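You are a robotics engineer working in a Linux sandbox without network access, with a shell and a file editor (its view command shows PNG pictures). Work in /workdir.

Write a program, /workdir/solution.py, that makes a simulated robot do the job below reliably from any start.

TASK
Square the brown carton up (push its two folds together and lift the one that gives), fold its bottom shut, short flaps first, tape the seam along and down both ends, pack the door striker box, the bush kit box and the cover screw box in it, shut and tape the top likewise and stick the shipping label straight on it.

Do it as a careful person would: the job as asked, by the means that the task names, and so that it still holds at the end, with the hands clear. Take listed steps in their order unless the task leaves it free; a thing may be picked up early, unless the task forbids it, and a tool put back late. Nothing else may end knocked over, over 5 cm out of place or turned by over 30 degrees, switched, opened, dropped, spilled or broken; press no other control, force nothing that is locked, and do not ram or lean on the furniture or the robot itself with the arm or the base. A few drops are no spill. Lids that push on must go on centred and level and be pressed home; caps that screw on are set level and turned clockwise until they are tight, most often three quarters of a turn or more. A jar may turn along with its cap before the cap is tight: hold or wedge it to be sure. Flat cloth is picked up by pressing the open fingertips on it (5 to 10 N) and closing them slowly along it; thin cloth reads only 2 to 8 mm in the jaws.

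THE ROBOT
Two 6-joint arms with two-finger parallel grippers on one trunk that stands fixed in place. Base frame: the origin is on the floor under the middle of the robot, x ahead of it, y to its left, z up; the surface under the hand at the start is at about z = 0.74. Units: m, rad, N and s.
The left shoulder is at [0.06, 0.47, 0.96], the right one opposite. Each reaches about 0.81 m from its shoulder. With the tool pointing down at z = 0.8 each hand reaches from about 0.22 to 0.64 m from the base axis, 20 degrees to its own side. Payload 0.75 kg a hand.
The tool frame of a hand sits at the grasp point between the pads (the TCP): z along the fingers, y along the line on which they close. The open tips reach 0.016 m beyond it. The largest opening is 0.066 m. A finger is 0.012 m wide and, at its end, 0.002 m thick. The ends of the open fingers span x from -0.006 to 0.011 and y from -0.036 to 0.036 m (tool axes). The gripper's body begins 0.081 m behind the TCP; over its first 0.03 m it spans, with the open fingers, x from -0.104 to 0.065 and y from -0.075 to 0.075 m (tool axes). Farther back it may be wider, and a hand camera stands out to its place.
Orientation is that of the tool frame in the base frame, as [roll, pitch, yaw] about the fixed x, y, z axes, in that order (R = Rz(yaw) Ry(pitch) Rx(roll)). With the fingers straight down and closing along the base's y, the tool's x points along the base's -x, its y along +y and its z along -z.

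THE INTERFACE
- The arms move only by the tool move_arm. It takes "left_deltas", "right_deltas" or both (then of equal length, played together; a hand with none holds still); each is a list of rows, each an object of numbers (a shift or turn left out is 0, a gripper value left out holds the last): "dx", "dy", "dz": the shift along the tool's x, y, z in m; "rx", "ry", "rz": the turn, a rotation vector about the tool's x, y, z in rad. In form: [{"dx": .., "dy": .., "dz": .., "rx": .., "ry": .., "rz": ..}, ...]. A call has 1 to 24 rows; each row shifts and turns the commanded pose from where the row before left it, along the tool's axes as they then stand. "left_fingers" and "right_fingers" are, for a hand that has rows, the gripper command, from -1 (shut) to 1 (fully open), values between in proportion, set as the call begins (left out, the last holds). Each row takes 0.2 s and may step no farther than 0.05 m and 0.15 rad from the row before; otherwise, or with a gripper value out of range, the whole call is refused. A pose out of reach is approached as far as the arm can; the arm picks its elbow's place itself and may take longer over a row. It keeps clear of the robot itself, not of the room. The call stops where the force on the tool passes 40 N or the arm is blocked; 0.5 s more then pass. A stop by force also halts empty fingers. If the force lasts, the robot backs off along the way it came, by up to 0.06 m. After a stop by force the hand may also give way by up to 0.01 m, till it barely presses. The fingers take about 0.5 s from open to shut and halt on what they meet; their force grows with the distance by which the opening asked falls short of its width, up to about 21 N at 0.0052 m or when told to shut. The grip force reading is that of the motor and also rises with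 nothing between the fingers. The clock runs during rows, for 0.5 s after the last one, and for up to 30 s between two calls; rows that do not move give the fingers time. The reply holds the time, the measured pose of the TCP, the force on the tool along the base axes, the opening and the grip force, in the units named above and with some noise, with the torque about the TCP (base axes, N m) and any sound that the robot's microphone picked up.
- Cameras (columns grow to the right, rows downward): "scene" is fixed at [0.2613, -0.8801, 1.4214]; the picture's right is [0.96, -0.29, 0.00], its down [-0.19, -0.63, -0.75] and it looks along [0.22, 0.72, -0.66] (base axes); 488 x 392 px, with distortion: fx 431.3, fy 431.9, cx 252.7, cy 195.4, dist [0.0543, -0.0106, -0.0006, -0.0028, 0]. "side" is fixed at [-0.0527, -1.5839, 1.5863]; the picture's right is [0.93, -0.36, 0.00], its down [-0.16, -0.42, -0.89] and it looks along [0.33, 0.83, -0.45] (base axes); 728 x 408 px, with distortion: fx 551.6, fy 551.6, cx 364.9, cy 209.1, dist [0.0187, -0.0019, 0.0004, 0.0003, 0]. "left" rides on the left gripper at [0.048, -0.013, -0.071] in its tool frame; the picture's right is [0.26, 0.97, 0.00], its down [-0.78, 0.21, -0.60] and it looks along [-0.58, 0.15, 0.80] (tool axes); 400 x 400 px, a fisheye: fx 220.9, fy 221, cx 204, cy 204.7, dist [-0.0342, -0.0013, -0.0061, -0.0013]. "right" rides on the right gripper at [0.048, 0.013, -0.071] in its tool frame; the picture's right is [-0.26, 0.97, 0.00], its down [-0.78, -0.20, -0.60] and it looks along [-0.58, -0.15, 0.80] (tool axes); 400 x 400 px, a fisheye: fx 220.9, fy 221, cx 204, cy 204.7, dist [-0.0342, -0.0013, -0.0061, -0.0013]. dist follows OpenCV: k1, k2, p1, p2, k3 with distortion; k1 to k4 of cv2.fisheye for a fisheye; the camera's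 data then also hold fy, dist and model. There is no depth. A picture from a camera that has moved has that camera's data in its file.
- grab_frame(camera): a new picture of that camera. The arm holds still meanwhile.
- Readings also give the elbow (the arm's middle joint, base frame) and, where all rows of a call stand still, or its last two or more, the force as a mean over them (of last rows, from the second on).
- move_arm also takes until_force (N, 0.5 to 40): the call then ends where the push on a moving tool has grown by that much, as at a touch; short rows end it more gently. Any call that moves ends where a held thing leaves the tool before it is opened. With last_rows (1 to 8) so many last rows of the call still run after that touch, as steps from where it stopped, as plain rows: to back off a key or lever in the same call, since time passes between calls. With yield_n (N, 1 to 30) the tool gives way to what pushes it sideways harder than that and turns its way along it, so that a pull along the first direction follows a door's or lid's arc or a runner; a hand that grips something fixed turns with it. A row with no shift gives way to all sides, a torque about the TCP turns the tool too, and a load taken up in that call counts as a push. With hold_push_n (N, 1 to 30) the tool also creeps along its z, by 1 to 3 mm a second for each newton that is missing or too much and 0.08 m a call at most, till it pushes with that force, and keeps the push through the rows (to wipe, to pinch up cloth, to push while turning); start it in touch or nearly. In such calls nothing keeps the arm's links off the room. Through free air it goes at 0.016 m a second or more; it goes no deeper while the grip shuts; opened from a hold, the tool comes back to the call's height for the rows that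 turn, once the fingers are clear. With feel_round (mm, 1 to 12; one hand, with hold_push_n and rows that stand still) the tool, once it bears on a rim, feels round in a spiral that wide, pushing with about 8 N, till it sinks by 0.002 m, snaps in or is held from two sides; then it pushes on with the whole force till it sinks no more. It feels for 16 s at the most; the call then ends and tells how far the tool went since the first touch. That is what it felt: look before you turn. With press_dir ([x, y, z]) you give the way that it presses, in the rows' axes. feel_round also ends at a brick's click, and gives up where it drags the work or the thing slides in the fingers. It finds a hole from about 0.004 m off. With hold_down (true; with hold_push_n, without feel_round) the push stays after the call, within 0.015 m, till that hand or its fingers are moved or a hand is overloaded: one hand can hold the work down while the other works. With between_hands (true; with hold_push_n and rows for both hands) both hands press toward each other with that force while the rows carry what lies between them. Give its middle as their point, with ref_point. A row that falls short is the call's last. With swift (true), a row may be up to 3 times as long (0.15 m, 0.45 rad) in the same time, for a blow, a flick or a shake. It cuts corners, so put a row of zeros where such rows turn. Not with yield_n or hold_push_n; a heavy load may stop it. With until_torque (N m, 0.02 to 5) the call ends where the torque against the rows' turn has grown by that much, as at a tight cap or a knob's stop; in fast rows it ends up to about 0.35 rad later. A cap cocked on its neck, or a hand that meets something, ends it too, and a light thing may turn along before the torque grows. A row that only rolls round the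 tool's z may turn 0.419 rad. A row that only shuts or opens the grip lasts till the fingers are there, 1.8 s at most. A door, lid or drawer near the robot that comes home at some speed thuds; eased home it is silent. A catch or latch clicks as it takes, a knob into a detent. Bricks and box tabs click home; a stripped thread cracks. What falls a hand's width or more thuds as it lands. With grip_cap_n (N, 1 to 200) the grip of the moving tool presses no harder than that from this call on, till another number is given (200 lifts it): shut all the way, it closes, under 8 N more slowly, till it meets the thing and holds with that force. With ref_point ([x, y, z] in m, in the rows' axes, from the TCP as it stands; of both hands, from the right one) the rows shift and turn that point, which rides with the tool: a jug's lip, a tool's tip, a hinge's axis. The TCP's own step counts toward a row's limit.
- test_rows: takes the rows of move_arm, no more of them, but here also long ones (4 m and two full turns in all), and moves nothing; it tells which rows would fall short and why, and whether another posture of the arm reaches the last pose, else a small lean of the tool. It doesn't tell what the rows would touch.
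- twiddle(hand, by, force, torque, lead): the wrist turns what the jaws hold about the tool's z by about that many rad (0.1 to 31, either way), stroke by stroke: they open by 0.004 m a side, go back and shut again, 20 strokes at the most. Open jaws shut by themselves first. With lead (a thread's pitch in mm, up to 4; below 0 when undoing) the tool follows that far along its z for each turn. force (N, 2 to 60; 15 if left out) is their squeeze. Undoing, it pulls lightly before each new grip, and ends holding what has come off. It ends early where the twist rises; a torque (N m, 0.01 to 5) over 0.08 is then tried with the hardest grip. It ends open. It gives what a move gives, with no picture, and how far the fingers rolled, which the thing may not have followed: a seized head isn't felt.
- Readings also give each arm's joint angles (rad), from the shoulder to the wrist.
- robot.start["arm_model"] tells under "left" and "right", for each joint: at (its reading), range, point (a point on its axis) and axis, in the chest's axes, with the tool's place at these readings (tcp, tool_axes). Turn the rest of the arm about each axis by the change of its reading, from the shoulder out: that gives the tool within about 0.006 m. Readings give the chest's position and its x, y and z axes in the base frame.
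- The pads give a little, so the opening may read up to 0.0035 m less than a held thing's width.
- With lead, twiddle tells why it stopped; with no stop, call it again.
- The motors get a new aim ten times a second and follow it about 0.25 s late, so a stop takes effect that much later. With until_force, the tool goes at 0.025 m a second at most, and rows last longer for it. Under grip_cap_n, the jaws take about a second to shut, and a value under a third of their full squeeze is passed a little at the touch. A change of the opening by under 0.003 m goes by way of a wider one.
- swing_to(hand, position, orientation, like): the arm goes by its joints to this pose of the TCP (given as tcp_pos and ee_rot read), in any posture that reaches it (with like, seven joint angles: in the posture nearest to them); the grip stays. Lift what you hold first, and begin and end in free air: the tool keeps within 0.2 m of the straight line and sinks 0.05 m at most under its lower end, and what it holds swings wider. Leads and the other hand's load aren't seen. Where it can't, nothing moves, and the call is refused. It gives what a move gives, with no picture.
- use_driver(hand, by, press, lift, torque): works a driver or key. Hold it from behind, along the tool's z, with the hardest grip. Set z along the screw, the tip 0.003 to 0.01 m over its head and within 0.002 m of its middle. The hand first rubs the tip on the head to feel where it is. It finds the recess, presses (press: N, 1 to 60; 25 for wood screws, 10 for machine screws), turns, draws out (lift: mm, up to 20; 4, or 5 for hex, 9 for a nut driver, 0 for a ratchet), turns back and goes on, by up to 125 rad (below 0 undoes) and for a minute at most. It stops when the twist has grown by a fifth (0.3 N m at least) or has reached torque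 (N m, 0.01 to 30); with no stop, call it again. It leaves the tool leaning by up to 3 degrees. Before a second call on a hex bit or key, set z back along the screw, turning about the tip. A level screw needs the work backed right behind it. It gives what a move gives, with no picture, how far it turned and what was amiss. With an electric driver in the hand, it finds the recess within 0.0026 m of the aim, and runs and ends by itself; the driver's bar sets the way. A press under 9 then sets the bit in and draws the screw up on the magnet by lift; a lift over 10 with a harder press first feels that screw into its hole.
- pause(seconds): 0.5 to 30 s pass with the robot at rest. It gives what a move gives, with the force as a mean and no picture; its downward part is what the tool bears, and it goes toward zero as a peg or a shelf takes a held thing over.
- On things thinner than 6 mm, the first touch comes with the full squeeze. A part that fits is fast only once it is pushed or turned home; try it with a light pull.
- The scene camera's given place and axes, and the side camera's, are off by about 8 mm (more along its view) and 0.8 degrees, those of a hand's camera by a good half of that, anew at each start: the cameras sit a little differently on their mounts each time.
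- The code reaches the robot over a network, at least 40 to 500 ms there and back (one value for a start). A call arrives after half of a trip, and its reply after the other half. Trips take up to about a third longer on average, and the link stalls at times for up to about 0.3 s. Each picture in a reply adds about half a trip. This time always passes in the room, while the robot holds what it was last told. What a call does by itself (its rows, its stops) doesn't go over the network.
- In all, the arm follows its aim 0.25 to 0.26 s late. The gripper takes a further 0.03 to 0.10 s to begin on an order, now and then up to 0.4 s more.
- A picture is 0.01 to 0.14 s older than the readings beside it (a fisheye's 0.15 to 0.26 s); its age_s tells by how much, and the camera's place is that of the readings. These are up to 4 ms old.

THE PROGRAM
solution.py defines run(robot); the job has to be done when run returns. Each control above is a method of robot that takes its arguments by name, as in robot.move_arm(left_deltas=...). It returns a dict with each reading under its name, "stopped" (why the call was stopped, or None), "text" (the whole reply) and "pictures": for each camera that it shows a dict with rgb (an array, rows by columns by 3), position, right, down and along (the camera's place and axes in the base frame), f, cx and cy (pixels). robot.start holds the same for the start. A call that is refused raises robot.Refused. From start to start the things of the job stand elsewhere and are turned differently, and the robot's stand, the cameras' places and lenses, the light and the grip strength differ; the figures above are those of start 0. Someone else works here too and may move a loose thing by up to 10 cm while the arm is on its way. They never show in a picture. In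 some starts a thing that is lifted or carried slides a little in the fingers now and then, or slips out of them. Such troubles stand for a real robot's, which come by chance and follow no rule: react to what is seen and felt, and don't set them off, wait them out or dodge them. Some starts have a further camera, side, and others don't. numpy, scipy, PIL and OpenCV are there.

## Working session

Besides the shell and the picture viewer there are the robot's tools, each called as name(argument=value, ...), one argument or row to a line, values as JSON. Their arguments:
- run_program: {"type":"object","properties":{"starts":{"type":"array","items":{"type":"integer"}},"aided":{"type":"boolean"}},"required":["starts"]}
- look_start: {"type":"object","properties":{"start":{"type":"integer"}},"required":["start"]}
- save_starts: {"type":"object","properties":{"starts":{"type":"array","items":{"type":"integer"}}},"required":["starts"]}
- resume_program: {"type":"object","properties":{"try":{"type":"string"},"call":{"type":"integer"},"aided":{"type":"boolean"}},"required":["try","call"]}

Start 0 reads:
t: 0.0
left_tcp_pos: [0.3407, 0.0947, 0.9934]
left_ee_rot: [3.124, -0.012, 3.136]
left_contact_force: [0.2, 0.2, 0.3]
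left_moment: [0.0, 0.04, 0.02]
left_finger_gap: 0.0661
left_grip_force: 0.2
left_joint angles: [0.929, 0.407, 0.0, 1.225, 0.0, 1.531, 0.923]
left_elbow: [0.164, 0.331, 1.2118]
right_tcp_pos: [0.4225, -0.3519, 1.0027]
right_ee_rot: [-3.135, -0.017, 3.141]
right_contact_force: [-0.2, 0.8, -0.5]
right_moment: [0.03, -0.03, -0.03]
right_finger_gap: 0.0661
right_grip_force: 0.1
right_joint angles: [0.316, 0.101, 0.0, 1.637, -0.002, 1.422, 0.314]
right_elbow: [0.1451, -0.4422, 1.252]
chest position: [-0.0, -0.0001, 0.96]
chest axes: [[1.0, 0.0, 0.0], [0.0, 1.0, 0.0], [0.0, 0.0, 1.0]]
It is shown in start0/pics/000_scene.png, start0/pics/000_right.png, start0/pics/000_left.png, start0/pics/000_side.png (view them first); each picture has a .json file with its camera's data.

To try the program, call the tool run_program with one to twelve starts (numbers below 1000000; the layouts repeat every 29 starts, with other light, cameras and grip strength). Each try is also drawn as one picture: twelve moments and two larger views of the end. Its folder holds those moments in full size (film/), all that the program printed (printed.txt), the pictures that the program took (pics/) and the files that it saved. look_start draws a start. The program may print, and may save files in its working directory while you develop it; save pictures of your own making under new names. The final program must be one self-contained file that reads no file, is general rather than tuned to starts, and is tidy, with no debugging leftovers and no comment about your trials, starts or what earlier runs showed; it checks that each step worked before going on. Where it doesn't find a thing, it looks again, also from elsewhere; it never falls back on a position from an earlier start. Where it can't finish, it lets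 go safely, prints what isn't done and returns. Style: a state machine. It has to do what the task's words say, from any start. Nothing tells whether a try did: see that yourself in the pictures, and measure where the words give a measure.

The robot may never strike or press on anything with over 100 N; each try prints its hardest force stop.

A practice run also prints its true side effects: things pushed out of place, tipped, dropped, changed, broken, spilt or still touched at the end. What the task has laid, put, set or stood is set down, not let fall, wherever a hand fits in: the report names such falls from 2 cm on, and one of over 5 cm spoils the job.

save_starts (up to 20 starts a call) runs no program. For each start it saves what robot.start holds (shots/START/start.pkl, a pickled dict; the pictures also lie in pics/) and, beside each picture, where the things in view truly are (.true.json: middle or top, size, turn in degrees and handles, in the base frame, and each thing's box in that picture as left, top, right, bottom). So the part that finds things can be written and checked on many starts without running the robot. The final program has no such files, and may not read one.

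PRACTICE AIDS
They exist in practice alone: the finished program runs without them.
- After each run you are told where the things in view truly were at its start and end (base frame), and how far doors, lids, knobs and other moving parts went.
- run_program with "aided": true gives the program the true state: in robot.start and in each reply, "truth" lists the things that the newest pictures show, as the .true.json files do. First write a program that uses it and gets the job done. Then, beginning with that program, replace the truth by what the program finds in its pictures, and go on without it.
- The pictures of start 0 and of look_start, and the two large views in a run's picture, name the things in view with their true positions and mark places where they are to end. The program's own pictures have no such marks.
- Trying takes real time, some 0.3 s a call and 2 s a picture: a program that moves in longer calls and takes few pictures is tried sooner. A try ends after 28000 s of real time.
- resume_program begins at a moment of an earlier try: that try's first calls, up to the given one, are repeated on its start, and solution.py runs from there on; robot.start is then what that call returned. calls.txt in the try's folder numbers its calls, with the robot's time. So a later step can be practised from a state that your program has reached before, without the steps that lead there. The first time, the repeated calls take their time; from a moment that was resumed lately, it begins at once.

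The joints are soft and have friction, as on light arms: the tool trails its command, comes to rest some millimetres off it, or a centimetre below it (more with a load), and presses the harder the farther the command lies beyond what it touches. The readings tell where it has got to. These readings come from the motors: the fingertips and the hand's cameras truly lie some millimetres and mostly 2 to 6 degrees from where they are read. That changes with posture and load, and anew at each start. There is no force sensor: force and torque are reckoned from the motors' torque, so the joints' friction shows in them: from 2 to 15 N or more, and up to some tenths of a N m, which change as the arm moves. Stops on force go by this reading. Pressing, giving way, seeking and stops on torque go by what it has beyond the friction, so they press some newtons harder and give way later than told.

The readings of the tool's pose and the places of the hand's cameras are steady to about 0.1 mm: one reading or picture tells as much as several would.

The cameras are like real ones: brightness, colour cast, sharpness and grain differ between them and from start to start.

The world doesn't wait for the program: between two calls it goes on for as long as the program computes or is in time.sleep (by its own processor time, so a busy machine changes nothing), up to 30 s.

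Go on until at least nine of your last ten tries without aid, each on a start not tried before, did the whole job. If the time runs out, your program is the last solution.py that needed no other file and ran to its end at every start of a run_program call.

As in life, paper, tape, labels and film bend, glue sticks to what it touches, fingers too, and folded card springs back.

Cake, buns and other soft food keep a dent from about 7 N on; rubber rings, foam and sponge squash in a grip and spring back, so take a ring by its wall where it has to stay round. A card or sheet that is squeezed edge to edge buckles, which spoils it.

```bash
cd /workdir; ls -laR . | head -60; for f in start0/pics/*.json; do echo $f; cat $f; echo; done; nproc; free -g
```

```text
.:
total 16
drwxr-xr-x  4 agent agent 4096 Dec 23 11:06 .
drwxr-xr-x 22 root  root  4096 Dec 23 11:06 ..
drwxr-xr-x  2 agent agent 4096 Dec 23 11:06 pics
drwxr-xr-x  3 agent agent 4096 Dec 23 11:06 start0

./pics:
total 8
drwxr-xr-x 2 agent agent 4096 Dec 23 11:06 .
drwxr-xr-x 4 agent agent 4096 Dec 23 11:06 ..

./start0:
total 12
drwxr-xr-x 3 agent agent 4096 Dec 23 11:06 .
drwxr-xr-x 4 agent agent 4096 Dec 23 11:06 ..
drwxr-xr-x 2 agent agent 4096 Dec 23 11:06 pics

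./start0/pics:
total 1280
drwxr-xr-x 2 agent agent   4096 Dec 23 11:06 .
drwxr-xr-x 3 agent agent   4096 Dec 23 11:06 ..
-rw-r--r-- 1 agent agent    276 Jan  1  1970 000_left.json
-rw-r--r-- 1 agent agent 228571 Jan  1  1970 000_left.png
-rw-r--r-- 1 agent agent    278 Jan  1  1970 000_right.json
-rw-r--r-- 1 agent agent 269784 Jan  1  1970 000_right.png
-rw-r--r-- 1 agent agent    278 Jan  1  1970 000_scene.json
-rw-r--r-- 1 agent agent 309722 Jan  1  1970 000_scene.png
-rw-r--r-- 1 agent agent    277 Jan  1  1970 000_side.json
-rw-r--r-- 1 agent agent 472589 Jan  1  1970 000_side.png
start0/pics/000_left.json
{"position": [0.2929, 0.0805, 1.0653], "right": [-0.2524, 0.9675, 0.0191], "down": [0.7844, 0.193, 0.5895], "along": [0.5667, 0.1637, -0.8075], "f": 220.9, "cx": 204.0, "cy": 204.7, "fy": 221.0, "dist": [-0.0342, -0.0013, -0.0061, -0.0013], "model": "fisheye", "age_s": 0.216}
start0/pics/000_right.json
{"position": [0.3755, -0.3389, 1.0734], "right": [0.254, 0.9671, -0.0119], "down": [0.787, -0.1995, 0.5839], "along": [0.5623, -0.1577, -0.8118], "f": 220.9, "cx": 204.0, "cy": 204.7, "fy": 221.0, "dist": [-0.0342, -0.0013, -0.0061, -0.0013], "model": "fisheye", "age_s": 0.225}
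start0/pics/000_scene.json
{"position": [0.2613, -0.8801, 1.4214], "right": [0.9576, -0.2882, 0.0], "down": [-0.1906, -0.6333, -0.7501], "along": [0.2162, 0.7183, -0.6614], "f": 431.3, "cx": 252.7, "cy": 195.4, "fy": 431.9, "dist": [0.0543, -0.0106, -0.0006, -0.0028, 0], "model": "radial", "age_s": 0.05}
start0/pics/000_side.json
{"position": [-0.0527, -1.5839, 1.5863], "right": [0.9314, -0.3641, 0.0], "down": [-0.1636, -0.4186, -0.8933], "along": [0.3253, 0.832, -0.4494], "f": 551.6, "cx": 364.9, "cy": 209.1, "fy": 551.6, "dist": [0.0187, -0.0019, 0.0004, 0.0003, 0], "model": "radial", "age_s": 0.032}
2
               total        used        free      shared  buff/cache   available
Mem:               3           0           3           0           0           3
Swap:              0           0           0
```

View /workdir/start0/pics/000_scene.png

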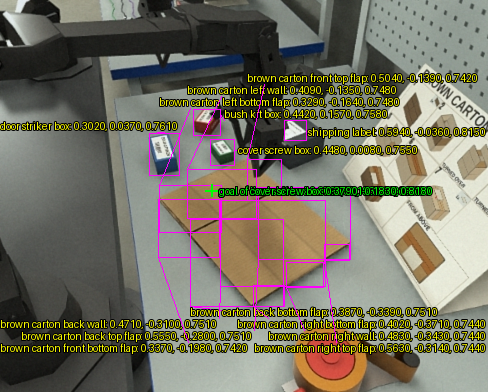

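View /workdir/start0/pics/000_side.png

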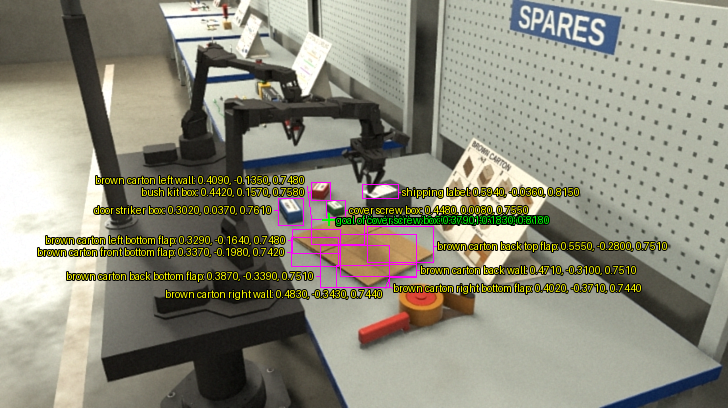

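View /workdir/start0/pics/000_left.png

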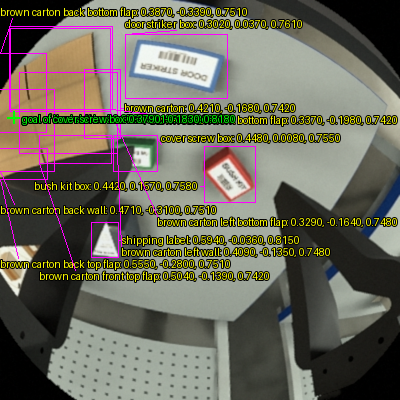

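View /workdir/start0/pics/000_right.png

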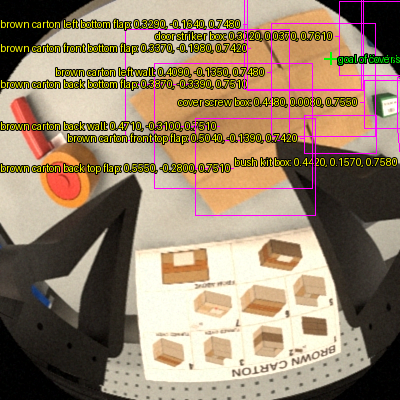

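save_starts(
  starts=[0,1,2,3,4,5,6,7,8,9,10,11,12,13,14,15,16,17,18,19],
)

```text
shots/0: start.pkl, pics/000_scene.true.json, pics/000_right.true.json, pics/000_left.true.json, pics/000_side.true.json
shots/1: start.pkl, pics/000_scene.true.json, pics/000_right.true.json, pics/000_left.true.json, pics/000_side.true.json
shots/2: start.pkl, pics/000_scene.true.json, pics/000_right.true.json, pics/000_left.true.json, pics/000_side.true.json
shots/3: start.pkl, pics/000_scene.true.json, pics/000_right.true.json, pics/000_left.true.json, pics/000_side.true.json
shots/4: start.pkl, pics/000_scene.true.json, pics/000_right.true.json, pics/000_left.true.json, pics/000_side.true.json
shots/5: start.pkl, pics/000_scene.true.json, pics/000_right.true.json, pics/000_left.true.json, pics/000_side.true.json
shots/6: start.pkl, pics/000_scene.true.json, pics/000_right.true.json, pics/000_left.true.json, pics/000_side.true.json
shots/7: start.pkl, pics/000_scene.true.json, pics/000_right.true.json, pics/000_left.true.json, pics/000_side.true.json
shots/8: start.pkl, pics/000_scene.true.json, pics/000_right.true.json, pics/000_left.true.json, pics/000_side.true.json
shots/9: start.pkl, pics/000_scene.true.json, pics/000_right.true.json, pics/000_left.true.json, pics/000_side.true.json
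shots/10: start.pkl, pics/000_scene.true.json, pics/000_right.true.json, pics/000_left.true.json, pics/000_side.true.json
shots/11: start.pkl, pics/000_scene.true.json, pics/000_right.true.json, pics/000_left.true.json, pics/000_side.true.json
shots/12: start.pkl, pics/000_scene.true.json, pics/000_right.true.json, pics/000_left.true.json, pics/000_side.true.json
shots/13: start.pkl, pics/000_scene.true.json, pics/000_right.true.json, pics/000_left.true.json, pics/000_side.true.json
shots/14: start.pkl, pics/000_scene.true.json, pics/000_right.true.json, pics/000_left.true.json, pics/000_side.true.json
shots/15: start.pkl, pics/000_scene.true.json, pics/000_right.true.json, pics/000_left.true.json, pics/000_side.true.json
shots/16: start.pkl, pics/000_scene.true.json, pics/000_right.true.json, pics/000_left.true.json, pics/000_side.true.json
shots/17: start.pkl, pics/000_scene.true.json, pics/000_right.true.json, pics/000_left.true.json, pics/000_side.true.json
shots/18: start.pkl, pics/000_scene.true.json, pics/000_right.true.json, pics/000_left.true.json, pics/000_side.true.json
shots/19: start.pkl, pics/000_scene.true.json, pics/000_right.true.json, pics/000_left.true.json, pics/000_side.true.json
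```

```bash
cd /workdir; ls -R shots | head -40; cat shots/0/pics/*scene*.true.json
```

```text
shots:
0
1
10
11
12
13
14
15
16
17
18
19
2
3
4
5
6
7
8
9

shots/0:
pics
start.pkl

shots/0/pics:
000_left.json
000_left.png
000_left.true.json
000_right.json
000_right.png
000_right.true.json
000_scene.json
000_scene.png
000_scene.true.json
000_side.json
000_side.png
000_side.true.json

{"time_s": 0.0, "things": [{"name": "brown carton", "centre": [0.421, -0.168, 0.742], "size": [0.22, 0.101, 0.004], "yaw": -70.0, "tilt": 0, "foot_top_z": [0.74, 0.743]}, {"name": "door striker box", "centre": [0.302, 0.037, 0.761], "size": [0.11, 0.052, 0.042], "yaw": -89.0, "tilt": 0, "foot_top_z": [0.74, 0.782], "box": [149, 133, 179, 175]}, {"name": "brown carton inside", "top": [0.379, -0.183, 0.818], "size": [0.208, 0.138], "yaw": -70.0}, {"name": "bush kit box", "centre": [0.442, 0.157, 0.758], "size": [0.07, 0.048, 0.036], "yaw": 55.0, "tilt": 0, "foot_top_z": [0.74, 0.776], "box": [193, 109, 220, 135]}, {"name": "cover screw box", "centre": [0.448, 0.008, 0.755], "size": [0.06, 0.04, 0.03], "yaw": 100.0, "tilt": 0, "foot_top_z": [0.74, 0.77], "box": [210, 139, 234, 165]}, {"name": "shipping label", "centre": [0.594, -0.036, 0.815], "size": [0.064, 0.1, 0.0], "yaw": -75.0, "tilt": 0, "foot_top_z": [0.814, 0.816], "box": [284, 120, 306, 140]}, {"name": "brown carton back bottom flap", "centre": [0.387, -0.339, 0.751], "handles": [[0.371, -0.383, 0.751]], "moves": "turns", "axis": [0.33, -0.94, 0.0], "pivot": [0.423, -0.327, 0.751], "now": 0.0, "shut_open": [90.0, 0.0], "box": [190, 219, 283, 306]}, {"name": "brown carton right bottom flap", "centre": [0.402, -0.371, 0.744], "handles": [[0.366, -0.358, 0.744]], "moves": "turns", "axis": [-0.33, 0.94, -0.03], "pivot": [0.438, -0.358, 0.744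], "now": -0.0, "shut_open": [90.0, 0.0], "box": [253, 285, 284, 306]}, {"name": "brown carton back wall", "centre": [0.471, -0.31, 0.751], "moves": "turns", "axis": [-0.94, -0.33, 0.0], "pivot": [0.508, -0.413, 0.749], "now": 178.0, "shut_open": [90.0, 0.0], "box": [220, 200, 325, 286]}, {"name": "brown carton right wall", "centre": [0.483, -0.343, 0.744], "moves": "turns", "axis": [-0.94, -0.33, 0.0], "pivot": [0.457, -0.272, 0.743], "now": 2.0, "shut_open": [90.0, 0.0], "box": [286, 262, 323, 287]}, {"name": "brown carton back top flap", "centre": [0.555, -0.28, 0.751], "handles": [[0.583, -0.27, 0.751]], "moves": "turns", "axis": [-0.33, 0.94, 0.0], "pivot": [0.519, -0.293, 0.751], "now": 0.0, "shut_open": [90.0, 0.0], "box": [258, 187, 350, 259]}, {"name": "brown carton right top flap", "centre": [0.563, -0.314, 0.744], "handles": [[0.591, -0.305, 0.744]], "moves": "turns", "axis": [0.33, -0.94, 0.03], "pivot": [0.527, -0.327, 0.744], "now": -0.0, "shut_open": [90.0, 0.0], "box": [324, 244, 349, 260]}, {"name": "brown carton front bottom flap", "centre": [0.337, -0.198, 0.742], "handles": [[0.297, -0.174, 0.742]], "moves": "turns", "axis": [-0.33, 0.94, 0.0], "pivot": [0.373, -0.185, 0.742], "now": 0.0, "shut_open": [90.0, 0.0], "box": [158, 199, 219, 257]}, {"name": "brown carton left bottom flap", "centre": [0.329, -0.164, 0.748], "handles": [[0.309, -0.196, 0.749]], "moves": "turns", "axis": [0.33, -0.94, 0.03], "pivot": [0.365, -0.151, 0.748], "now": 0.0, "shut_open": [90.0, 0.0], "box": [159, 185, 221, 232]}, {"name": "brown carton left wall", "centre": [0.409, -0.135, 0.748], "moves": "turns", "axis": [-0.94, -0.33, 0.0], "pivot": [0.434, -0.206, 0.749], "now": 2.0, "shut_open": [90.0, 0.0], "box": [187, 169, 256, 218]}, {"name": "brown carton front top flap",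 "centre": [0.504, -0.139, 0.742], "handles": [[0.533, -0.129, 0.742]], "moves": "turns", "axis": [0.33, -0.94, 0.0], "pivot": [0.468, -0.151, 0.742], "now": 0.0, "shut_open": [90.0, 0.0], "box": [247, 159, 281, 200]}]}
```

save_starts(
  starts=[20,21,22,23,24,25,26,27,28],
)

```text
shots/20: start.pkl, pics/000_scene.true.json, pics/000_right.true.json, pics/000_left.true.json, pics/000_side.true.json
shots/21: start.pkl, pics/000_scene.true.json, pics/000_right.true.json, pics/000_left.true.json, pics/000_side.true.json
shots/22: start.pkl, pics/000_scene.true.json, pics/000_right.true.json, pics/000_left.true.json, pics/000_side.true.json
shots/23: start.pkl, pics/000_scene.true.json, pics/000_right.true.json, pics/000_left.true.json, pics/000_side.true.json
shots/24: start.pkl, pics/000_scene.true.json, pics/000_right.true.json, pics/000_left.true.json, pics/000_side.true.json
shots/25: start.pkl, pics/000_scene.true.json, pics/000_right.true.json, pics/000_left.true.json, pics/000_side.true.json
shots/26: start.pkl, pics/000_scene.true.json, pics/000_right.true.json, pics/000_left.true.json, pics/000_side.true.json
shots/27: start.pkl, pics/000_scene.true.json, pics/000_right.true.json, pics/000_left.true.json, pics/000_side.true.json
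shots/28: start.pkl, pics/000_scene.true.json, pics/000_right.true.json, pics/000_left.true.json, pics/000_side.true.json
```

```bash
cd /workdir; python3 -c "
import pickle, json, numpy as np
s=pickle.load(open('shots/0/start.pkl','rb'))
for k,v in s.items():
    if k=='pictures':
        for c,p in v.items(): print(c,{a:(b if a!='rgb' else b.shape) for a,b in p.items()})
    else: print(k,v)
"
python3 - <<'E'
import json,glob
for s in range(20):
    T={}
    for f in glob.glob(f'/workdir/shots/{s}/pics/*.true.json'):
        for t in json.load(open(f))['things']: T[t['name']]=t
    print('---',s)
    for n,t in T.items():
        if 'flap' in n or 'wall' in n: continue
        print(n,{k:v for k,v in t.items() if k not in('name','box')})
E
```

```text
stopped None
text t: 0.0
left_tcp_pos: [0.3407, 0.0947, 0.9934]
left_ee_rot: [3.124, -0.012, 3.136]
left_contact_force: [0.2, 0.2, 0.3]
left_moment: [0.0, 0.04, 0.02]
left_finger_gap: 0.0661
left_grip_force: 0.2
left_joint angles: [0.929, 0.407, 0.0, 1.225, 0.0, 1.531, 0.923]
left_elbow: [0.164, 0.331, 1.2118]
right_tcp_pos: [0.4225, -0.3519, 1.0027]
right_ee_rot: [-3.135, -0.017, 3.141]
right_contact_force: [-0.2, 0.8, -0.5]
right_moment: [0.03, -0.03, -0.03]
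right_finger_gap: 0.0661
right_grip_force: 0.1
right_joint angles: [0.316, 0.101, 0.0, 1.637, -0.002, 1.422, 0.314]
right_elbow: [0.1451, -0.4422, 1.252]
chest position: [-0.0, -0.0001, 0.96]
chest axes: [[1.0, 0.0, 0.0], [0.0, 1.0, 0.0], [0.0, 0.0, 1.0]]
t 0.0
left_tcp_pos [0.3407, 0.0947, 0.9934]
left_ee_rot [3.124, -0.012, 3.136]
left_contact_force [0.2, 0.2, 0.3]
left_moment [0.0, 0.04, 0.02]
left_finger_gap 0.0661
left_grip_force 0.2
left_joint angles [0.929, 0.407, 0.0, 1.225, 0.0, 1.531, 0.923]
left_elbow [0.164, 0.331, 1.2118]
right_tcp_pos [0.4225, -0.3519, 1.0027]
right_ee_rot [-3.135, -0.017, 3.141]
right_contact_force [-0.2, 0.8, -0.5]
right_moment [0.03, -0.03, -0.03]
right_finger_gap 0.0661
right_grip_force 0.1
right_joint angles [0.316, 0.101, 0.0, 1.637, -0.002, 1.422, 0.314]
right_elbow [0.1451, -0.4422, 1.252]
chest position [-0.0, -0.0001, 0.96]
chest axes [[1.0, 0.0, 0.0], [0.0, 1.0, 0.0], [0.0, 0.0, 1.0]]
scene {'position': array([ 0.2613, -0.8801,  1.4214]), 'right': array([ 0.9576, -0.2882,  0.    ]), 'down': array([-0.1906, -0.6333, -0.7501]), 'along': array([ 0.2162,  0.7183, -0.6614]), 'f': 431.3, 'cx': 252.7, 'cy': 195.4, 'fy': 431.9, 'dist': array([ 0.0543, -0.0106, -0.0006, -0.0028,  0.    ]), 'model': 'radial', 'age_s': 0.05, 'rgb': (392, 488, 3)}
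right {'position': array([ 0.3755, -0.3389,  1.0734]), 'right': array([ 0.254 ,  0.9671, -0.0119]), 'down': array([ 0.787 , -0.1995,  0.5839]), 'along': array([ 0.5623, -0.1577, -0.8118]), 'f': 220.9, 'cx': 204.0, 'cy': 204.7, 'fy': 221.0, 'dist': array([-0.0342, -0.0013, -0.0061, -0.0013]), 'model': 'fisheye', 'age_s': 0.225, 'rgb': (400, 400, 3)}
left {'position': array([0.2929, 0.0805, 1.0653]), 'right': array([-0.2524,  0.9675,  0.0191]), 'down': array([0.7844, 0.193 , 0.5895]), 'along': array([ 0.5667,  0.1637, -0.8075]), 'f': 220.9, 'cx': 204.0, 'cy': 204.7, 'fy': 221.0, 'dist': array([-0.0342, -0.0013, -0.0061, -0.0013]), 'model': 'fisheye', 'age_s': 0.216, 'rgb': (400, 400, 3)}
side {'position': array([-0.0527, -1.5839,  1.5863]), 'right': array([ 0.9314, -0.3641,  0.    ]), 'down': array([-0.1636, -0.4186, -0.8933]), 'along': array([ 0.3253,  0.832 , -0.4494]), 'f': 551.6, 'cx': 364.9, 'cy': 209.1, 'fy': 551.6, 'dist': array([ 0.0187, -0.0019,  0.0004,  0.0003,  0.    ]), 'model': 'radial', 'age_s': 0.032, 'rgb': (408, 728, 3)}
arm_model {'left': {'at': [0.92869, 0.40753, 0.0, 1.22505, 0.0007, 1.53083, 0.92328], 'range': [[-3.05433, 3.05433], [-1.81514, 1.22173], [0.0, 0.0], [0.03491, 3.10669], [-3.05433, 3.05433], [-1.8326, 2.19911], [-3.05433, 3.05433]], 'point': [[0.06, 0.47, -0.048], [0.06, 0.47, 0.0], [0.06, 0.47, 0.0], [0.1639, 0.331, 0.2518], [0.2835, 0.1711, 0.2395], [0.3433, 0.0912, 0.2333], [0.3418, 0.093, 0.1286]], 'axis': [[0.0, 0.0, -1.0], [0.8009, 0.5989, 0.0], [0.0, 0.0, 0.0], [0.8009, 0.5989, 0.0], [-0.5977, 0.7993, 0.0617], [0.8008, 0.5989, -0.0007], [0.0136, -0.017, 0.9998]], 'slides': [False, False, False, False, False, False, False], 'tcp': [0.3406, 0.0946, 0.0336], 'tool_axes': [[-0.9999, 0.0045, 0.0129], [0.0047, 0.9998, 0.0169], [-0.0128,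 0.017, -0.9998]]}, 'right': {'at': [0.31538, 0.10123, 0.0, 1.63729, -0.00087, 1.42332, 0.31381], 'range': [[-3.05433, 3.05433], [-1.81514, 1.22173], [0.0, 0.0], [0.03491, 3.10669], [-3.05433, 3.05433], [-1.8326, 2.19911], [-3.05433, 3.05433]], 'point': [[0.06, -0.47, -0.0481], [0.06, -0.47, 0.0], [0.06, -0.47, 0.0], [0.1451, -0.4422, 0.2924], [0.3326, -0.3811, 0.2591], [0.4263, -0.3505, 0.2424], [0.4244, -0.3512, 0.1377]], 'axis': [[0.0, 0.0, 1.0], [-0.3101, 0.9507, 0.0], [0.0, 0.0, 0.0], [-0.3101, 0.9507, 0.0], [0.9374, 0.3058, -0.1669], [-0.3103, 0.9506, -0.0009], [-0.0189, -0.0071, -0.9998]], 'slides': [False, False, False, False, False, False, False], 'tcp': [0.4226, -0.3519, 0.0427], 'tool_axes': [[-0.9998, -0.0008, 0.0181], [-0.0009, 1.0, -0.0071], [-0.0181, -0.0071, -0.9998]]}}
--- 0
brown carton {'centre': [0.421, -0.168, 0.742], 'size': [0.22, 0.101, 0.004], 'yaw': -70.0, 'tilt': 0, 'foot_top_z': [0.74, 0.743]}
door striker box {'centre': [0.302, 0.037, 0.761], 'size': [0.11, 0.052, 0.042], 'yaw': -89.0, 'tilt': 0, 'foot_top_z': [0.74, 0.782]}
brown carton inside {'top': [0.379, -0.183, 0.818], 'size': [0.208, 0.138], 'yaw': -70.0}
bush kit box {'centre': [0.442, 0.157, 0.758], 'size': [0.07, 0.048, 0.036], 'yaw': 55.0, 'tilt': 0, 'foot_top_z': [0.74, 0.776]}
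cover screw box {'centre': [0.448, 0.008, 0.755], 'size': [0.06, 0.04, 0.03], 'yaw': 100.0, 'tilt': 0, 'foot_top_z': [0.74, 0.77]}
shipping label {'centre': [0.594, -0.036, 0.815], 'size': [0.064, 0.1, 0.0], 'yaw': -75.0, 'tilt': 0, 'foot_top_z': [0.814, 0.816]}
--- 1
door striker box {'centre': [0.307, 0.004, 0.761], 'size': [0.11, 0.052, 0.042], 'yaw': 104.0, 'tilt': 0, 'foot_top_z': [0.74, 0.782]}
brown carton inside {'top': [0.434, -0.171, 0.818], 'size': [0.208, 0.138], 'yaw': -74.0}
bush kit box {'centre': [0.451, 0.019, 0.758], 'size': [0.07, 0.048, 0.036], 'yaw': -63.0, 'tilt': 0, 'foot_top_z': [0.74, 0.776]}
cover screw box {'centre': [0.493, 0.157, 0.755], 'size': [0.06, 0.04, 0.03], 'yaw': -55.0, 'tilt': 0, 'foot_top_z': [0.74, 0.77]}
shipping label {'centre': [0.63, 0.077, 0.815], 'size': [0.064, 0.1, 0.0], 'yaw': -60.0, 'tilt': 0, 'foot_top_z': [0.814, 0.816]}
--- 2
brown carton {'centre': [0.352, -0.196, 0.742], 'size': [0.22, 0.101, 0.004], 'yaw': -97.0, 'tilt': 0, 'foot_top_z': [0.74, 0.743]}
door striker box {'centre': [0.319, 0.141, 0.761], 'size': [0.11, 0.052, 0.042], 'yaw': 40.0, 'tilt': 0, 'foot_top_z': [0.74, 0.782]}
brown carton inside {'top': [0.307, -0.191, 0.818], 'size': [0.208, 0.138], 'yaw': -97.0}
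bush kit box {'centre': [0.297, 0.02, 0.758], 'size': [0.07, 0.048, 0.036], 'yaw': 54.0, 'tilt': 0, 'foot_top_z': [0.74, 0.776]}
cover screw box {'centre': [0.431, 0.047, 0.755], 'size': [0.06, 0.04, 0.03], 'yaw': -76.0, 'tilt': 0, 'foot_top_z': [0.74, 0.77]}
shipping label {'centre': [0.579, 0.089, 0.815], 'size': [0.064, 0.1, 0.0], 'yaw': -100.0, 'tilt': 0, 'foot_top_z': [0.814, 0.816]}
--- 3
brown carton {'centre': [0.35, -0.185, 0.742], 'size': [0.22, 0.101, 0.004], 'yaw': -99.0, 'tilt': 0, 'foot_top_z': [0.74, 0.743]}
door striker box {'centre': [0.355, 0.272, 0.761], 'size': [0.11, 0.052, 0.042], 'yaw': 19.0, 'tilt': 0, 'foot_top_z': [0.74, 0.782]}
brown carton inside {'top': [0.306, -0.177, 0.818], 'size': [0.208, 0.138], 'yaw': -99.0}
bush kit box {'centre': [0.442, 0.128, 0.758], 'size': [0.07, 0.048, 0.036], 'yaw': -56.0, 'tilt': 0, 'foot_top_z': [0.74, 0.776]}
cover screw box {'centre': [0.325, 0.024, 0.755], 'size': [0.06, 0.04, 0.03], 'yaw': -62.0, 'tilt': 0, 'foot_top_z': [0.74, 0.77]}
shipping label {'centre': [0.552, 0.192, 0.815], 'size': [0.064, 0.1, 0.0], 'yaw': -113.0, 'tilt': 0, 'foot_top_z': [0.814, 0.816]}
label feeder {'centre': [0.582, 0.179, 0.777], 'size': [0.12, 0.118, 0.075], 'yaw': -113.0, 'tilt': 0, 'foot_top_z': [0.74, 0.815]}
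--- 4
brown carton {'centre': [0.381, -0.057, 0.742], 'size': [0.22, 0.101, 0.004], 'yaw': -4.0, 'tilt': 0, 'foot_top_z': [0.74, 0.743]}
door striker box {'centre': [0.364, 0.204, 0.761], 'size': [0.11, 0.052, 0.042], 'yaw': -123.0, 'tilt': 0, 'foot_top_z': [0.74, 0.782]}
brown carton inside {'top': [0.378, -0.101, 0.818], 'size': [0.208, 0.138], 'yaw': -4.0}
bush kit box {'centre': [0.53, 0.183, 0.758], 'size': [0.07, 0.048, 0.036], 'yaw': 144.0, 'tilt': 0, 'foot_top_z': [0.74, 0.776]}
cover screw box {'centre': [0.484, 0.34, 0.755], 'size': [0.06, 0.04, 0.03], 'yaw': 58.0, 'tilt': 0, 'foot_top_z': [0.74, 0.77]}
shipping label {'centre': [0.653, 0.192, 0.815], 'size': [0.064, 0.1, 0.0], 'yaw': -103.0, 'tilt': 0, 'foot_top_z': [0.814, 0.816]}
--- 5
brown carton {'centre': [0.409, -0.189, 0.742], 'size': [0.22, 0.101, 0.004], 'yaw': -38.0, 'tilt': 0, 'foot_top_z': [0.74, 0.743]}
door striker box {'centre': [0.411, 0.091, 0.761], 'size': [0.11, 0.052, 0.042], 'yaw': 72.0, 'tilt': 0, 'foot_top_z': [0.74, 0.782]}
brown carton inside {'top': [0.382, -0.224, 0.818], 'size': [0.208, 0.138], 'yaw': -38.0}
bush kit box {'centre': [0.529, -0.011, 0.758], 'size': [0.07, 0.048, 0.036], 'yaw': 60.0, 'tilt': 0, 'foot_top_z': [0.74, 0.776]}
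cover screw box {'centre': [0.308, 0.203, 0.755], 'size': [0.06, 0.04, 0.03], 'yaw': -159.0, 'tilt': 0, 'foot_top_z': [0.74, 0.77]}
shipping label {'centre': [0.61, 0.164, 0.815], 'size': [0.064, 0.1, 0.0], 'yaw': -61.0, 'tilt': 0, 'foot_top_z': [0.814, 0.816]}
--- 6
brown carton {'centre': [0.44, -0.125, 0.742], 'size': [0.22, 0.101, 0.004], 'yaw': -90.0, 'tilt': 0, 'foot_top_z': [0.74, 0.743]}
door striker box {'centre': [0.448, 0.115, 0.761], 'size': [0.11, 0.052, 0.042], 'yaw': -111.0, 'tilt': 0, 'foot_top_z': [0.74, 0.782]}
brown carton inside {'top': [0.395, -0.125, 0.818], 'size': [0.208, 0.138], 'yaw': -90.0}
bush kit box {'centre': [0.497, 0.229, 0.758], 'size': [0.07, 0.048, 0.036], 'yaw': 11.0, 'tilt': 0, 'foot_top_z': [0.74, 0.776]}
cover screw box {'centre': [0.334, 0.223, 0.755], 'size': [0.06, 0.04, 0.03], 'yaw': -104.0, 'tilt': 0, 'foot_top_z': [0.74, 0.77]}
shipping label {'centre': [0.588, 0.13, 0.815], 'size': [0.064, 0.1, 0.0], 'yaw': -90.0, 'tilt': 0, 'foot_top_z': [0.814, 0.816]}
--- 7
door striker box {'centre': [0.326, 0.18, 0.761], 'size': [0.11, 0.052, 0.042], 'yaw': 179.0, 'tilt': 0, 'foot_top_z': [0.74, 0.782]}
brown carton inside {'top': [0.467, -0.049, 0.818], 'size': [0.208, 0.138], 'yaw': -91.0}
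bush kit box {'centre': [0.449, 0.121, 0.758], 'size': [0.07, 0.048, 0.036], 'yaw': 2.0, 'tilt': 0, 'foot_top_z': [0.74, 0.776]}
cover screw box {'centre': [0.612, 0.145, 0.755], 'size': [0.06, 0.04, 0.03], 'yaw': -166.0, 'tilt': 0, 'foot_top_z': [0.74, 0.77]}
shipping label {'centre': [0.541, 0.253, 0.815], 'size': [0.064, 0.1, 0.0], 'yaw': -77.0, 'tilt': 0, 'foot_top_z': [0.814, 0.816]}
label feeder {'centre': [0.573, 0.261, 0.777], 'size': [0.12, 0.118, 0.075], 'yaw': -77.0, 'tilt': 0, 'foot_top_z': [0.74, 0.815]}
--- 8
brown carton {'centre': [0.509, -0.057, 0.742], 'size': [0.22, 0.101, 0.004], 'yaw': -77.0, 'tilt': 0, 'foot_top_z': [0.74, 0.743]}
door striker box {'centre': [0.582, 0.351, 0.761], 'size': [0.11, 0.052, 0.042], 'yaw': 81.0, 'tilt': 0, 'foot_top_z': [0.74, 0.782]}
brown carton inside {'top': [0.466, -0.067, 0.818], 'size': [0.208, 0.138], 'yaw': -77.0}
bush kit box {'centre': [0.426, 0.191, 0.758], 'size': [0.07, 0.048, 0.036], 'yaw': -130.0, 'tilt': 0, 'foot_top_z': [0.74, 0.776]}
cover screw box {'centre': [0.318, 0.214, 0.755], 'size': [0.06, 0.04, 0.03], 'yaw': -20.0, 'tilt': 0, 'foot_top_z': [0.74, 0.77]}
shipping label {'centre': [0.634, 0.176, 0.815], 'size': [0.064, 0.1, 0.0], 'yaw': -67.0, 'tilt': 0, 'foot_top_z': [0.814, 0.816]}
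label feeder {'centre': [0.665, 0.189, 0.777], 'size': [0.12, 0.118, 0.075], 'yaw': -67.0, 'tilt': 0, 'foot_top_z': [0.74, 0.815]}
--- 9
brown carton {'centre': [0.402, -0.14, 0.742], 'size': [0.22, 0.101, 0.004], 'yaw': -85.0, 'tilt': 0, 'foot_top_z': [0.74, 0.743]}
door striker box {'centre': [0.343, 0.218, 0.761], 'size': [0.11, 0.052, 0.042], 'yaw': 108.0, 'tilt': 0, 'foot_top_z': [0.74, 0.782]}
brown carton inside {'top': [0.358, -0.144, 0.818], 'size': [0.208, 0.138], 'yaw': -85.0}
bush kit box {'centre': [0.407, 0.068, 0.758], 'size': [0.07, 0.048, 0.036], 'yaw': 161.0, 'tilt': 0, 'foot_top_z': [0.74, 0.776]}
cover screw box {'centre': [0.487, 0.19, 0.755], 'size': [0.06, 0.04, 0.03], 'yaw': -140.0, 'tilt': 0, 'foot_top_z': [0.74, 0.77]}
shipping label {'centre': [0.575, 0.057, 0.815], 'size': [0.064, 0.1, 0.0], 'yaw': -123.0, 'tilt': 0, 'foot_top_z': [0.814, 0.816]}
--- 10
brown carton {'centre': [0.377, -0.143, 0.742], 'size': [0.22, 0.101, 0.004], 'yaw': -95.0, 'tilt': 0, 'foot_top_z': [0.74, 0.743]}
door striker box {'centre': [0.345, 0.22, 0.761], 'size': [0.11, 0.052, 0.042], 'yaw': -132.0, 'tilt': 0, 'foot_top_z': [0.74, 0.782]}
brown carton inside {'top': [0.333, -0.139, 0.818], 'size': [0.208, 0.138], 'yaw': -95.0}
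bush kit box {'centre': [0.414, 0.053, 0.758], 'size': [0.07, 0.048, 0.036], 'yaw': 33.0, 'tilt': 0, 'foot_top_z': [0.74, 0.776]}
cover screw box {'centre': [0.561, 0.041, 0.755], 'size': [0.06, 0.04, 0.03], 'yaw': -4.0, 'tilt': 0, 'foot_top_z': [0.74, 0.77]}
shipping label {'centre': [0.648, 0.117, 0.815], 'size': [0.064, 0.1, 0.0], 'yaw': -89.0, 'tilt': 0, 'foot_top_z': [0.814, 0.816]}
--- 11
brown carton {'centre': [0.409, -0.079, 0.742], 'size': [0.22, 0.101, 0.004], 'yaw': -70.0, 'tilt': 0, 'foot_top_z': [0.74, 0.743]}
door striker box {'centre': [0.31, 0.185, 0.761], 'size': [0.11, 0.052, 0.042], 'yaw': 47.0, 'tilt': 0, 'foot_top_z': [0.74, 0.782]}
brown carton inside {'top': [0.367, -0.094, 0.818], 'size': [0.208, 0.138], 'yaw': -70.0}
bush kit box {'centre': [0.455, 0.248, 0.758], 'size': [0.07, 0.048, 0.036], 'yaw': 18.0, 'tilt': 0, 'foot_top_z': [0.74, 0.776]}
cover screw box {'centre': [0.507, 0.339, 0.755], 'size': [0.06, 0.04, 0.03], 'yaw': -70.0, 'tilt': 0, 'foot_top_z': [0.74, 0.77]}
shipping label {'centre': [0.615, 0.209, 0.815], 'size': [0.064, 0.1, 0.0], 'yaw': -101.0, 'tilt': 0, 'foot_top_z': [0.814, 0.816]}
label feeder {'centre': [0.647, 0.202, 0.777], 'size': [0.12, 0.118, 0.075], 'yaw': -101.0, 'tilt': 0, 'foot_top_z': [0.74, 0.815]}
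--- 12
door striker box {'centre': [0.48, 0.009, 0.761], 'size': [0.11, 0.052, 0.042], 'yaw': -90.0, 'tilt': 0, 'foot_top_z': [0.74, 0.782]}
brown carton inside {'top': [0.406, -0.22, 0.818], 'size': [0.208, 0.138], 'yaw': -90.0}
bush kit box {'centre': [0.62, 0.137, 0.758], 'size': [0.07, 0.048, 0.036], 'yaw': 177.0, 'tilt': 0, 'foot_top_z': [0.74, 0.776]}
cover screw box {'centre': [0.379, 0.147, 0.755], 'size': [0.06, 0.04, 0.03], 'yaw': 135.0, 'tilt': 0, 'foot_top_z': [0.74, 0.77]}
shipping label {'centre': [0.59, 0.011, 0.815], 'size': [0.064, 0.1, 0.0], 'yaw': -96.0, 'tilt': 0, 'foot_top_z': [0.814, 0.816]}
--- 13
brown carton {'centre': [0.44, -0.125, 0.742], 'size': [0.22, 0.101, 0.004], 'yaw': -90.0, 'tilt': 0, 'foot_top_z': [0.74, 0.743]}
door striker box {'centre': [0.323, 0.072, 0.761], 'size': [0.11, 0.052, 0.042], 'yaw': -169.0, 'tilt': 0, 'foot_top_z': [0.74, 0.782]}
brown carton inside {'top': [0.395, -0.125, 0.818], 'size': [0.208, 0.138], 'yaw': -90.0}
bush kit box {'centre': [0.507, 0.082, 0.758], 'size': [0.07, 0.048, 0.036], 'yaw': -10.0, 'tilt': 0, 'foot_top_z': [0.74, 0.776]}
cover screw box {'centre': [0.472, 0.201, 0.755], 'size': [0.06, 0.04, 0.03], 'yaw': -42.0, 'tilt': 0, 'foot_top_z': [0.74, 0.77]}
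shipping label {'centre': [0.588, 0.13, 0.815], 'size': [0.064, 0.1, 0.0], 'yaw': -90.0, 'tilt': 0, 'foot_top_z': [0.814, 0.816]}
--- 14
door striker box {'centre': [0.343, 0.171, 0.761], 'size': [0.11, 0.052, 0.042], 'yaw': -30.0, 'tilt': 0, 'foot_top_z': [0.74, 0.782]}
brown carton inside {'top': [0.517, -0.124, 0.818], 'size': [0.208, 0.138], 'yaw': -153.0}
bush kit box {'centre': [0.353, -0.011, 0.758], 'size': [0.07, 0.048, 0.036], 'yaw': 25.0, 'tilt': 0, 'foot_top_z': [0.74, 0.776]}
cover screw box {'centre': [0.479, 0.179, 0.755], 'size': [0.06, 0.04, 0.03], 'yaw': 134.0, 'tilt': 0, 'foot_top_z': [0.74, 0.77]}
shipping label {'centre': [0.614, 0.166, 0.815], 'size': [0.064, 0.1, 0.0], 'yaw': -54.0, 'tilt': 0, 'foot_top_z': [0.814, 0.816]}
--- 15
brown carton {'centre': [0.406, -0.163, 0.742], 'size': [0.22, 0.101, 0.004], 'yaw': -75.0, 'tilt': 0, 'foot_top_z': [0.74, 0.743]}
door striker box {'centre': [0.431, 0.038, 0.761], 'size': [0.11, 0.052, 0.042], 'yaw': -85.0, 'tilt': 0, 'foot_top_z': [0.74, 0.782]}
brown carton inside {'top': [0.363, -0.175, 0.818], 'size': [0.208, 0.138], 'yaw': -75.0}
bush kit box {'centre': [0.589, 0.031, 0.758], 'size': [0.07, 0.048, 0.036], 'yaw': -143.0, 'tilt': 0, 'foot_top_z': [0.74, 0.776]}
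cover screw box {'centre': [0.292, 0.099, 0.755], 'size': [0.06, 0.04, 0.03], 'yaw': -165.0, 'tilt': 0, 'foot_top_z': [0.74, 0.77]}
shipping label {'centre': [0.417, 0.202, 0.815], 'size': [0.064, 0.1, 0.0], 'yaw': -54.0, 'tilt': 0, 'foot_top_z': [0.814, 0.816]}
label feeder {'centre': [0.444, 0.222, 0.777], 'size': [0.12, 0.118, 0.075], 'yaw': -54.0, 'tilt': 0, 'foot_top_z': [0.74, 0.815]}
--- 16
brown carton {'centre': [0.47, -0.289, 0.742], 'size': [0.22, 0.101, 0.004], 'yaw': 11.0, 'tilt': 0, 'foot_top_z': [0.74, 0.743]}
door striker box {'centre': [0.398, 0.023, 0.761], 'size': [0.11, 0.052, 0.042], 'yaw': -18.0, 'tilt': 0, 'foot_top_z': [0.74, 0.782]}
brown carton inside {'top': [0.479, -0.332, 0.818], 'size': [0.208, 0.138], 'yaw': 11.0}
bush kit box {'centre': [0.578, -0.025, 0.758], 'size': [0.07, 0.048, 0.036], 'yaw': 17.0, 'tilt': 0, 'foot_top_z': [0.74, 0.776]}
cover screw box {'centre': [0.394, 0.195, 0.755], 'size': [0.06, 0.04, 0.03], 'yaw': -86.0, 'tilt': 0, 'foot_top_z': [0.74, 0.77]}
shipping label {'centre': [0.614, 0.156, 0.815], 'size': [0.064, 0.1, 0.0], 'yaw': -62.0, 'tilt': 0, 'foot_top_z': [0.814, 0.816]}
--- 17
brown carton {'centre': [0.358, -0.099, 0.742], 'size': [0.22, 0.101, 0.004], 'yaw': 23.0, 'tilt': 0, 'foot_top_z': [0.74, 0.743]}
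door striker box {'centre': [0.497, 0.349, 0.761], 'size': [0.11, 0.052, 0.042], 'yaw': 6.0, 'tilt': 0, 'foot_top_z': [0.74, 0.782]}
brown carton inside {'top': [0.375, -0.14, 0.818], 'size': [0.208, 0.138], 'yaw': 23.0}
bush kit box {'centre': [0.331, 0.19, 0.758], 'size': [0.07, 0.048, 0.036], 'yaw': 4.0, 'tilt': 0, 'foot_top_z': [0.74, 0.776]}
cover screw box {'centre': [0.43, 0.155, 0.755], 'size': [0.06, 0.04, 0.03], 'yaw': 12.0, 'tilt': 0, 'foot_top_z': [0.74, 0.77]}
shipping label {'centre': [0.613, 0.189, 0.815], 'size': [0.064, 0.1, 0.0], 'yaw': -67.0, 'tilt': 0, 'foot_top_z': [0.814, 0.816]}
label feeder {'centre': [0.644, 0.202, 0.777], 'size': [0.12, 0.118, 0.075], 'yaw': -67.0, 'tilt': 0, 'foot_top_z': [0.74, 0.815]}
--- 18
brown carton {'centre': [0.393, -0.068, 0.742], 'size': [0.22, 0.101, 0.004], 'yaw': -86.0, 'tilt': 0, 'foot_top_z': [0.74, 0.743]}
door striker box {'centre': [0.352, 0.178, 0.761], 'size': [0.11, 0.052, 0.042], 'yaw': -72.0, 'tilt': 0, 'foot_top_z': [0.74, 0.782]}
brown carton inside {'top': [0.348, -0.072, 0.818], 'size': [0.208, 0.138], 'yaw': -86.0}
bush kit box {'centre': [0.536, 0.183, 0.758], 'size': [0.07, 0.048, 0.036], 'yaw': 117.0, 'tilt': 0, 'foot_top_z': [0.74, 0.776]}
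cover screw box {'centre': [0.32, 0.33, 0.755], 'size': [0.06, 0.04, 0.03], 'yaw': -131.0, 'tilt': 0, 'foot_top_z': [0.74, 0.77]}
shipping label {'centre': [0.656, 0.194, 0.815], 'size': [0.064, 0.1, 0.0], 'yaw': -73.0, 'tilt': 0, 'foot_top_z': [0.814, 0.816]}
--- 19
brown carton {'centre': [0.429, -0.117, 0.742], 'size': [0.22, 0.101, 0.004], 'yaw': -88.0, 'tilt': 0, 'foot_top_z': [0.74, 0.743]}
door striker box {'centre': [0.332, 0.176, 0.761], 'size': [0.11, 0.052, 0.042], 'yaw': 156.0, 'tilt': 0, 'foot_top_z': [0.74, 0.782]}
brown carton inside {'top': [0.385, -0.119, 0.818], 'size': [0.208, 0.138], 'yaw': -88.0}
bush kit box {'centre': [0.423, 0.07, 0.758], 'size': [0.07, 0.048, 0.036], 'yaw': -123.0, 'tilt': 0, 'foot_top_z': [0.74, 0.776]}
cover screw box {'centre': [0.444, 0.168, 0.755], 'size': [0.06, 0.04, 0.03], 'yaw': -129.0, 'tilt': 0, 'foot_top_z': [0.74, 0.77]}
shipping label {'centre': [0.575, 0.259, 0.815], 'size': [0.064, 0.1, 0.0], 'yaw': -96.0, 'tilt': 0, 'foot_top_z': [0.814, 0.816]}
label feeder {'centre': [0.608, 0.256, 0.777], 'size': [0.12, 0.118, 0.075], 'yaw': -96.0, 'tilt': 0, 'foot_top_z': [0.74, 0.815]}
```

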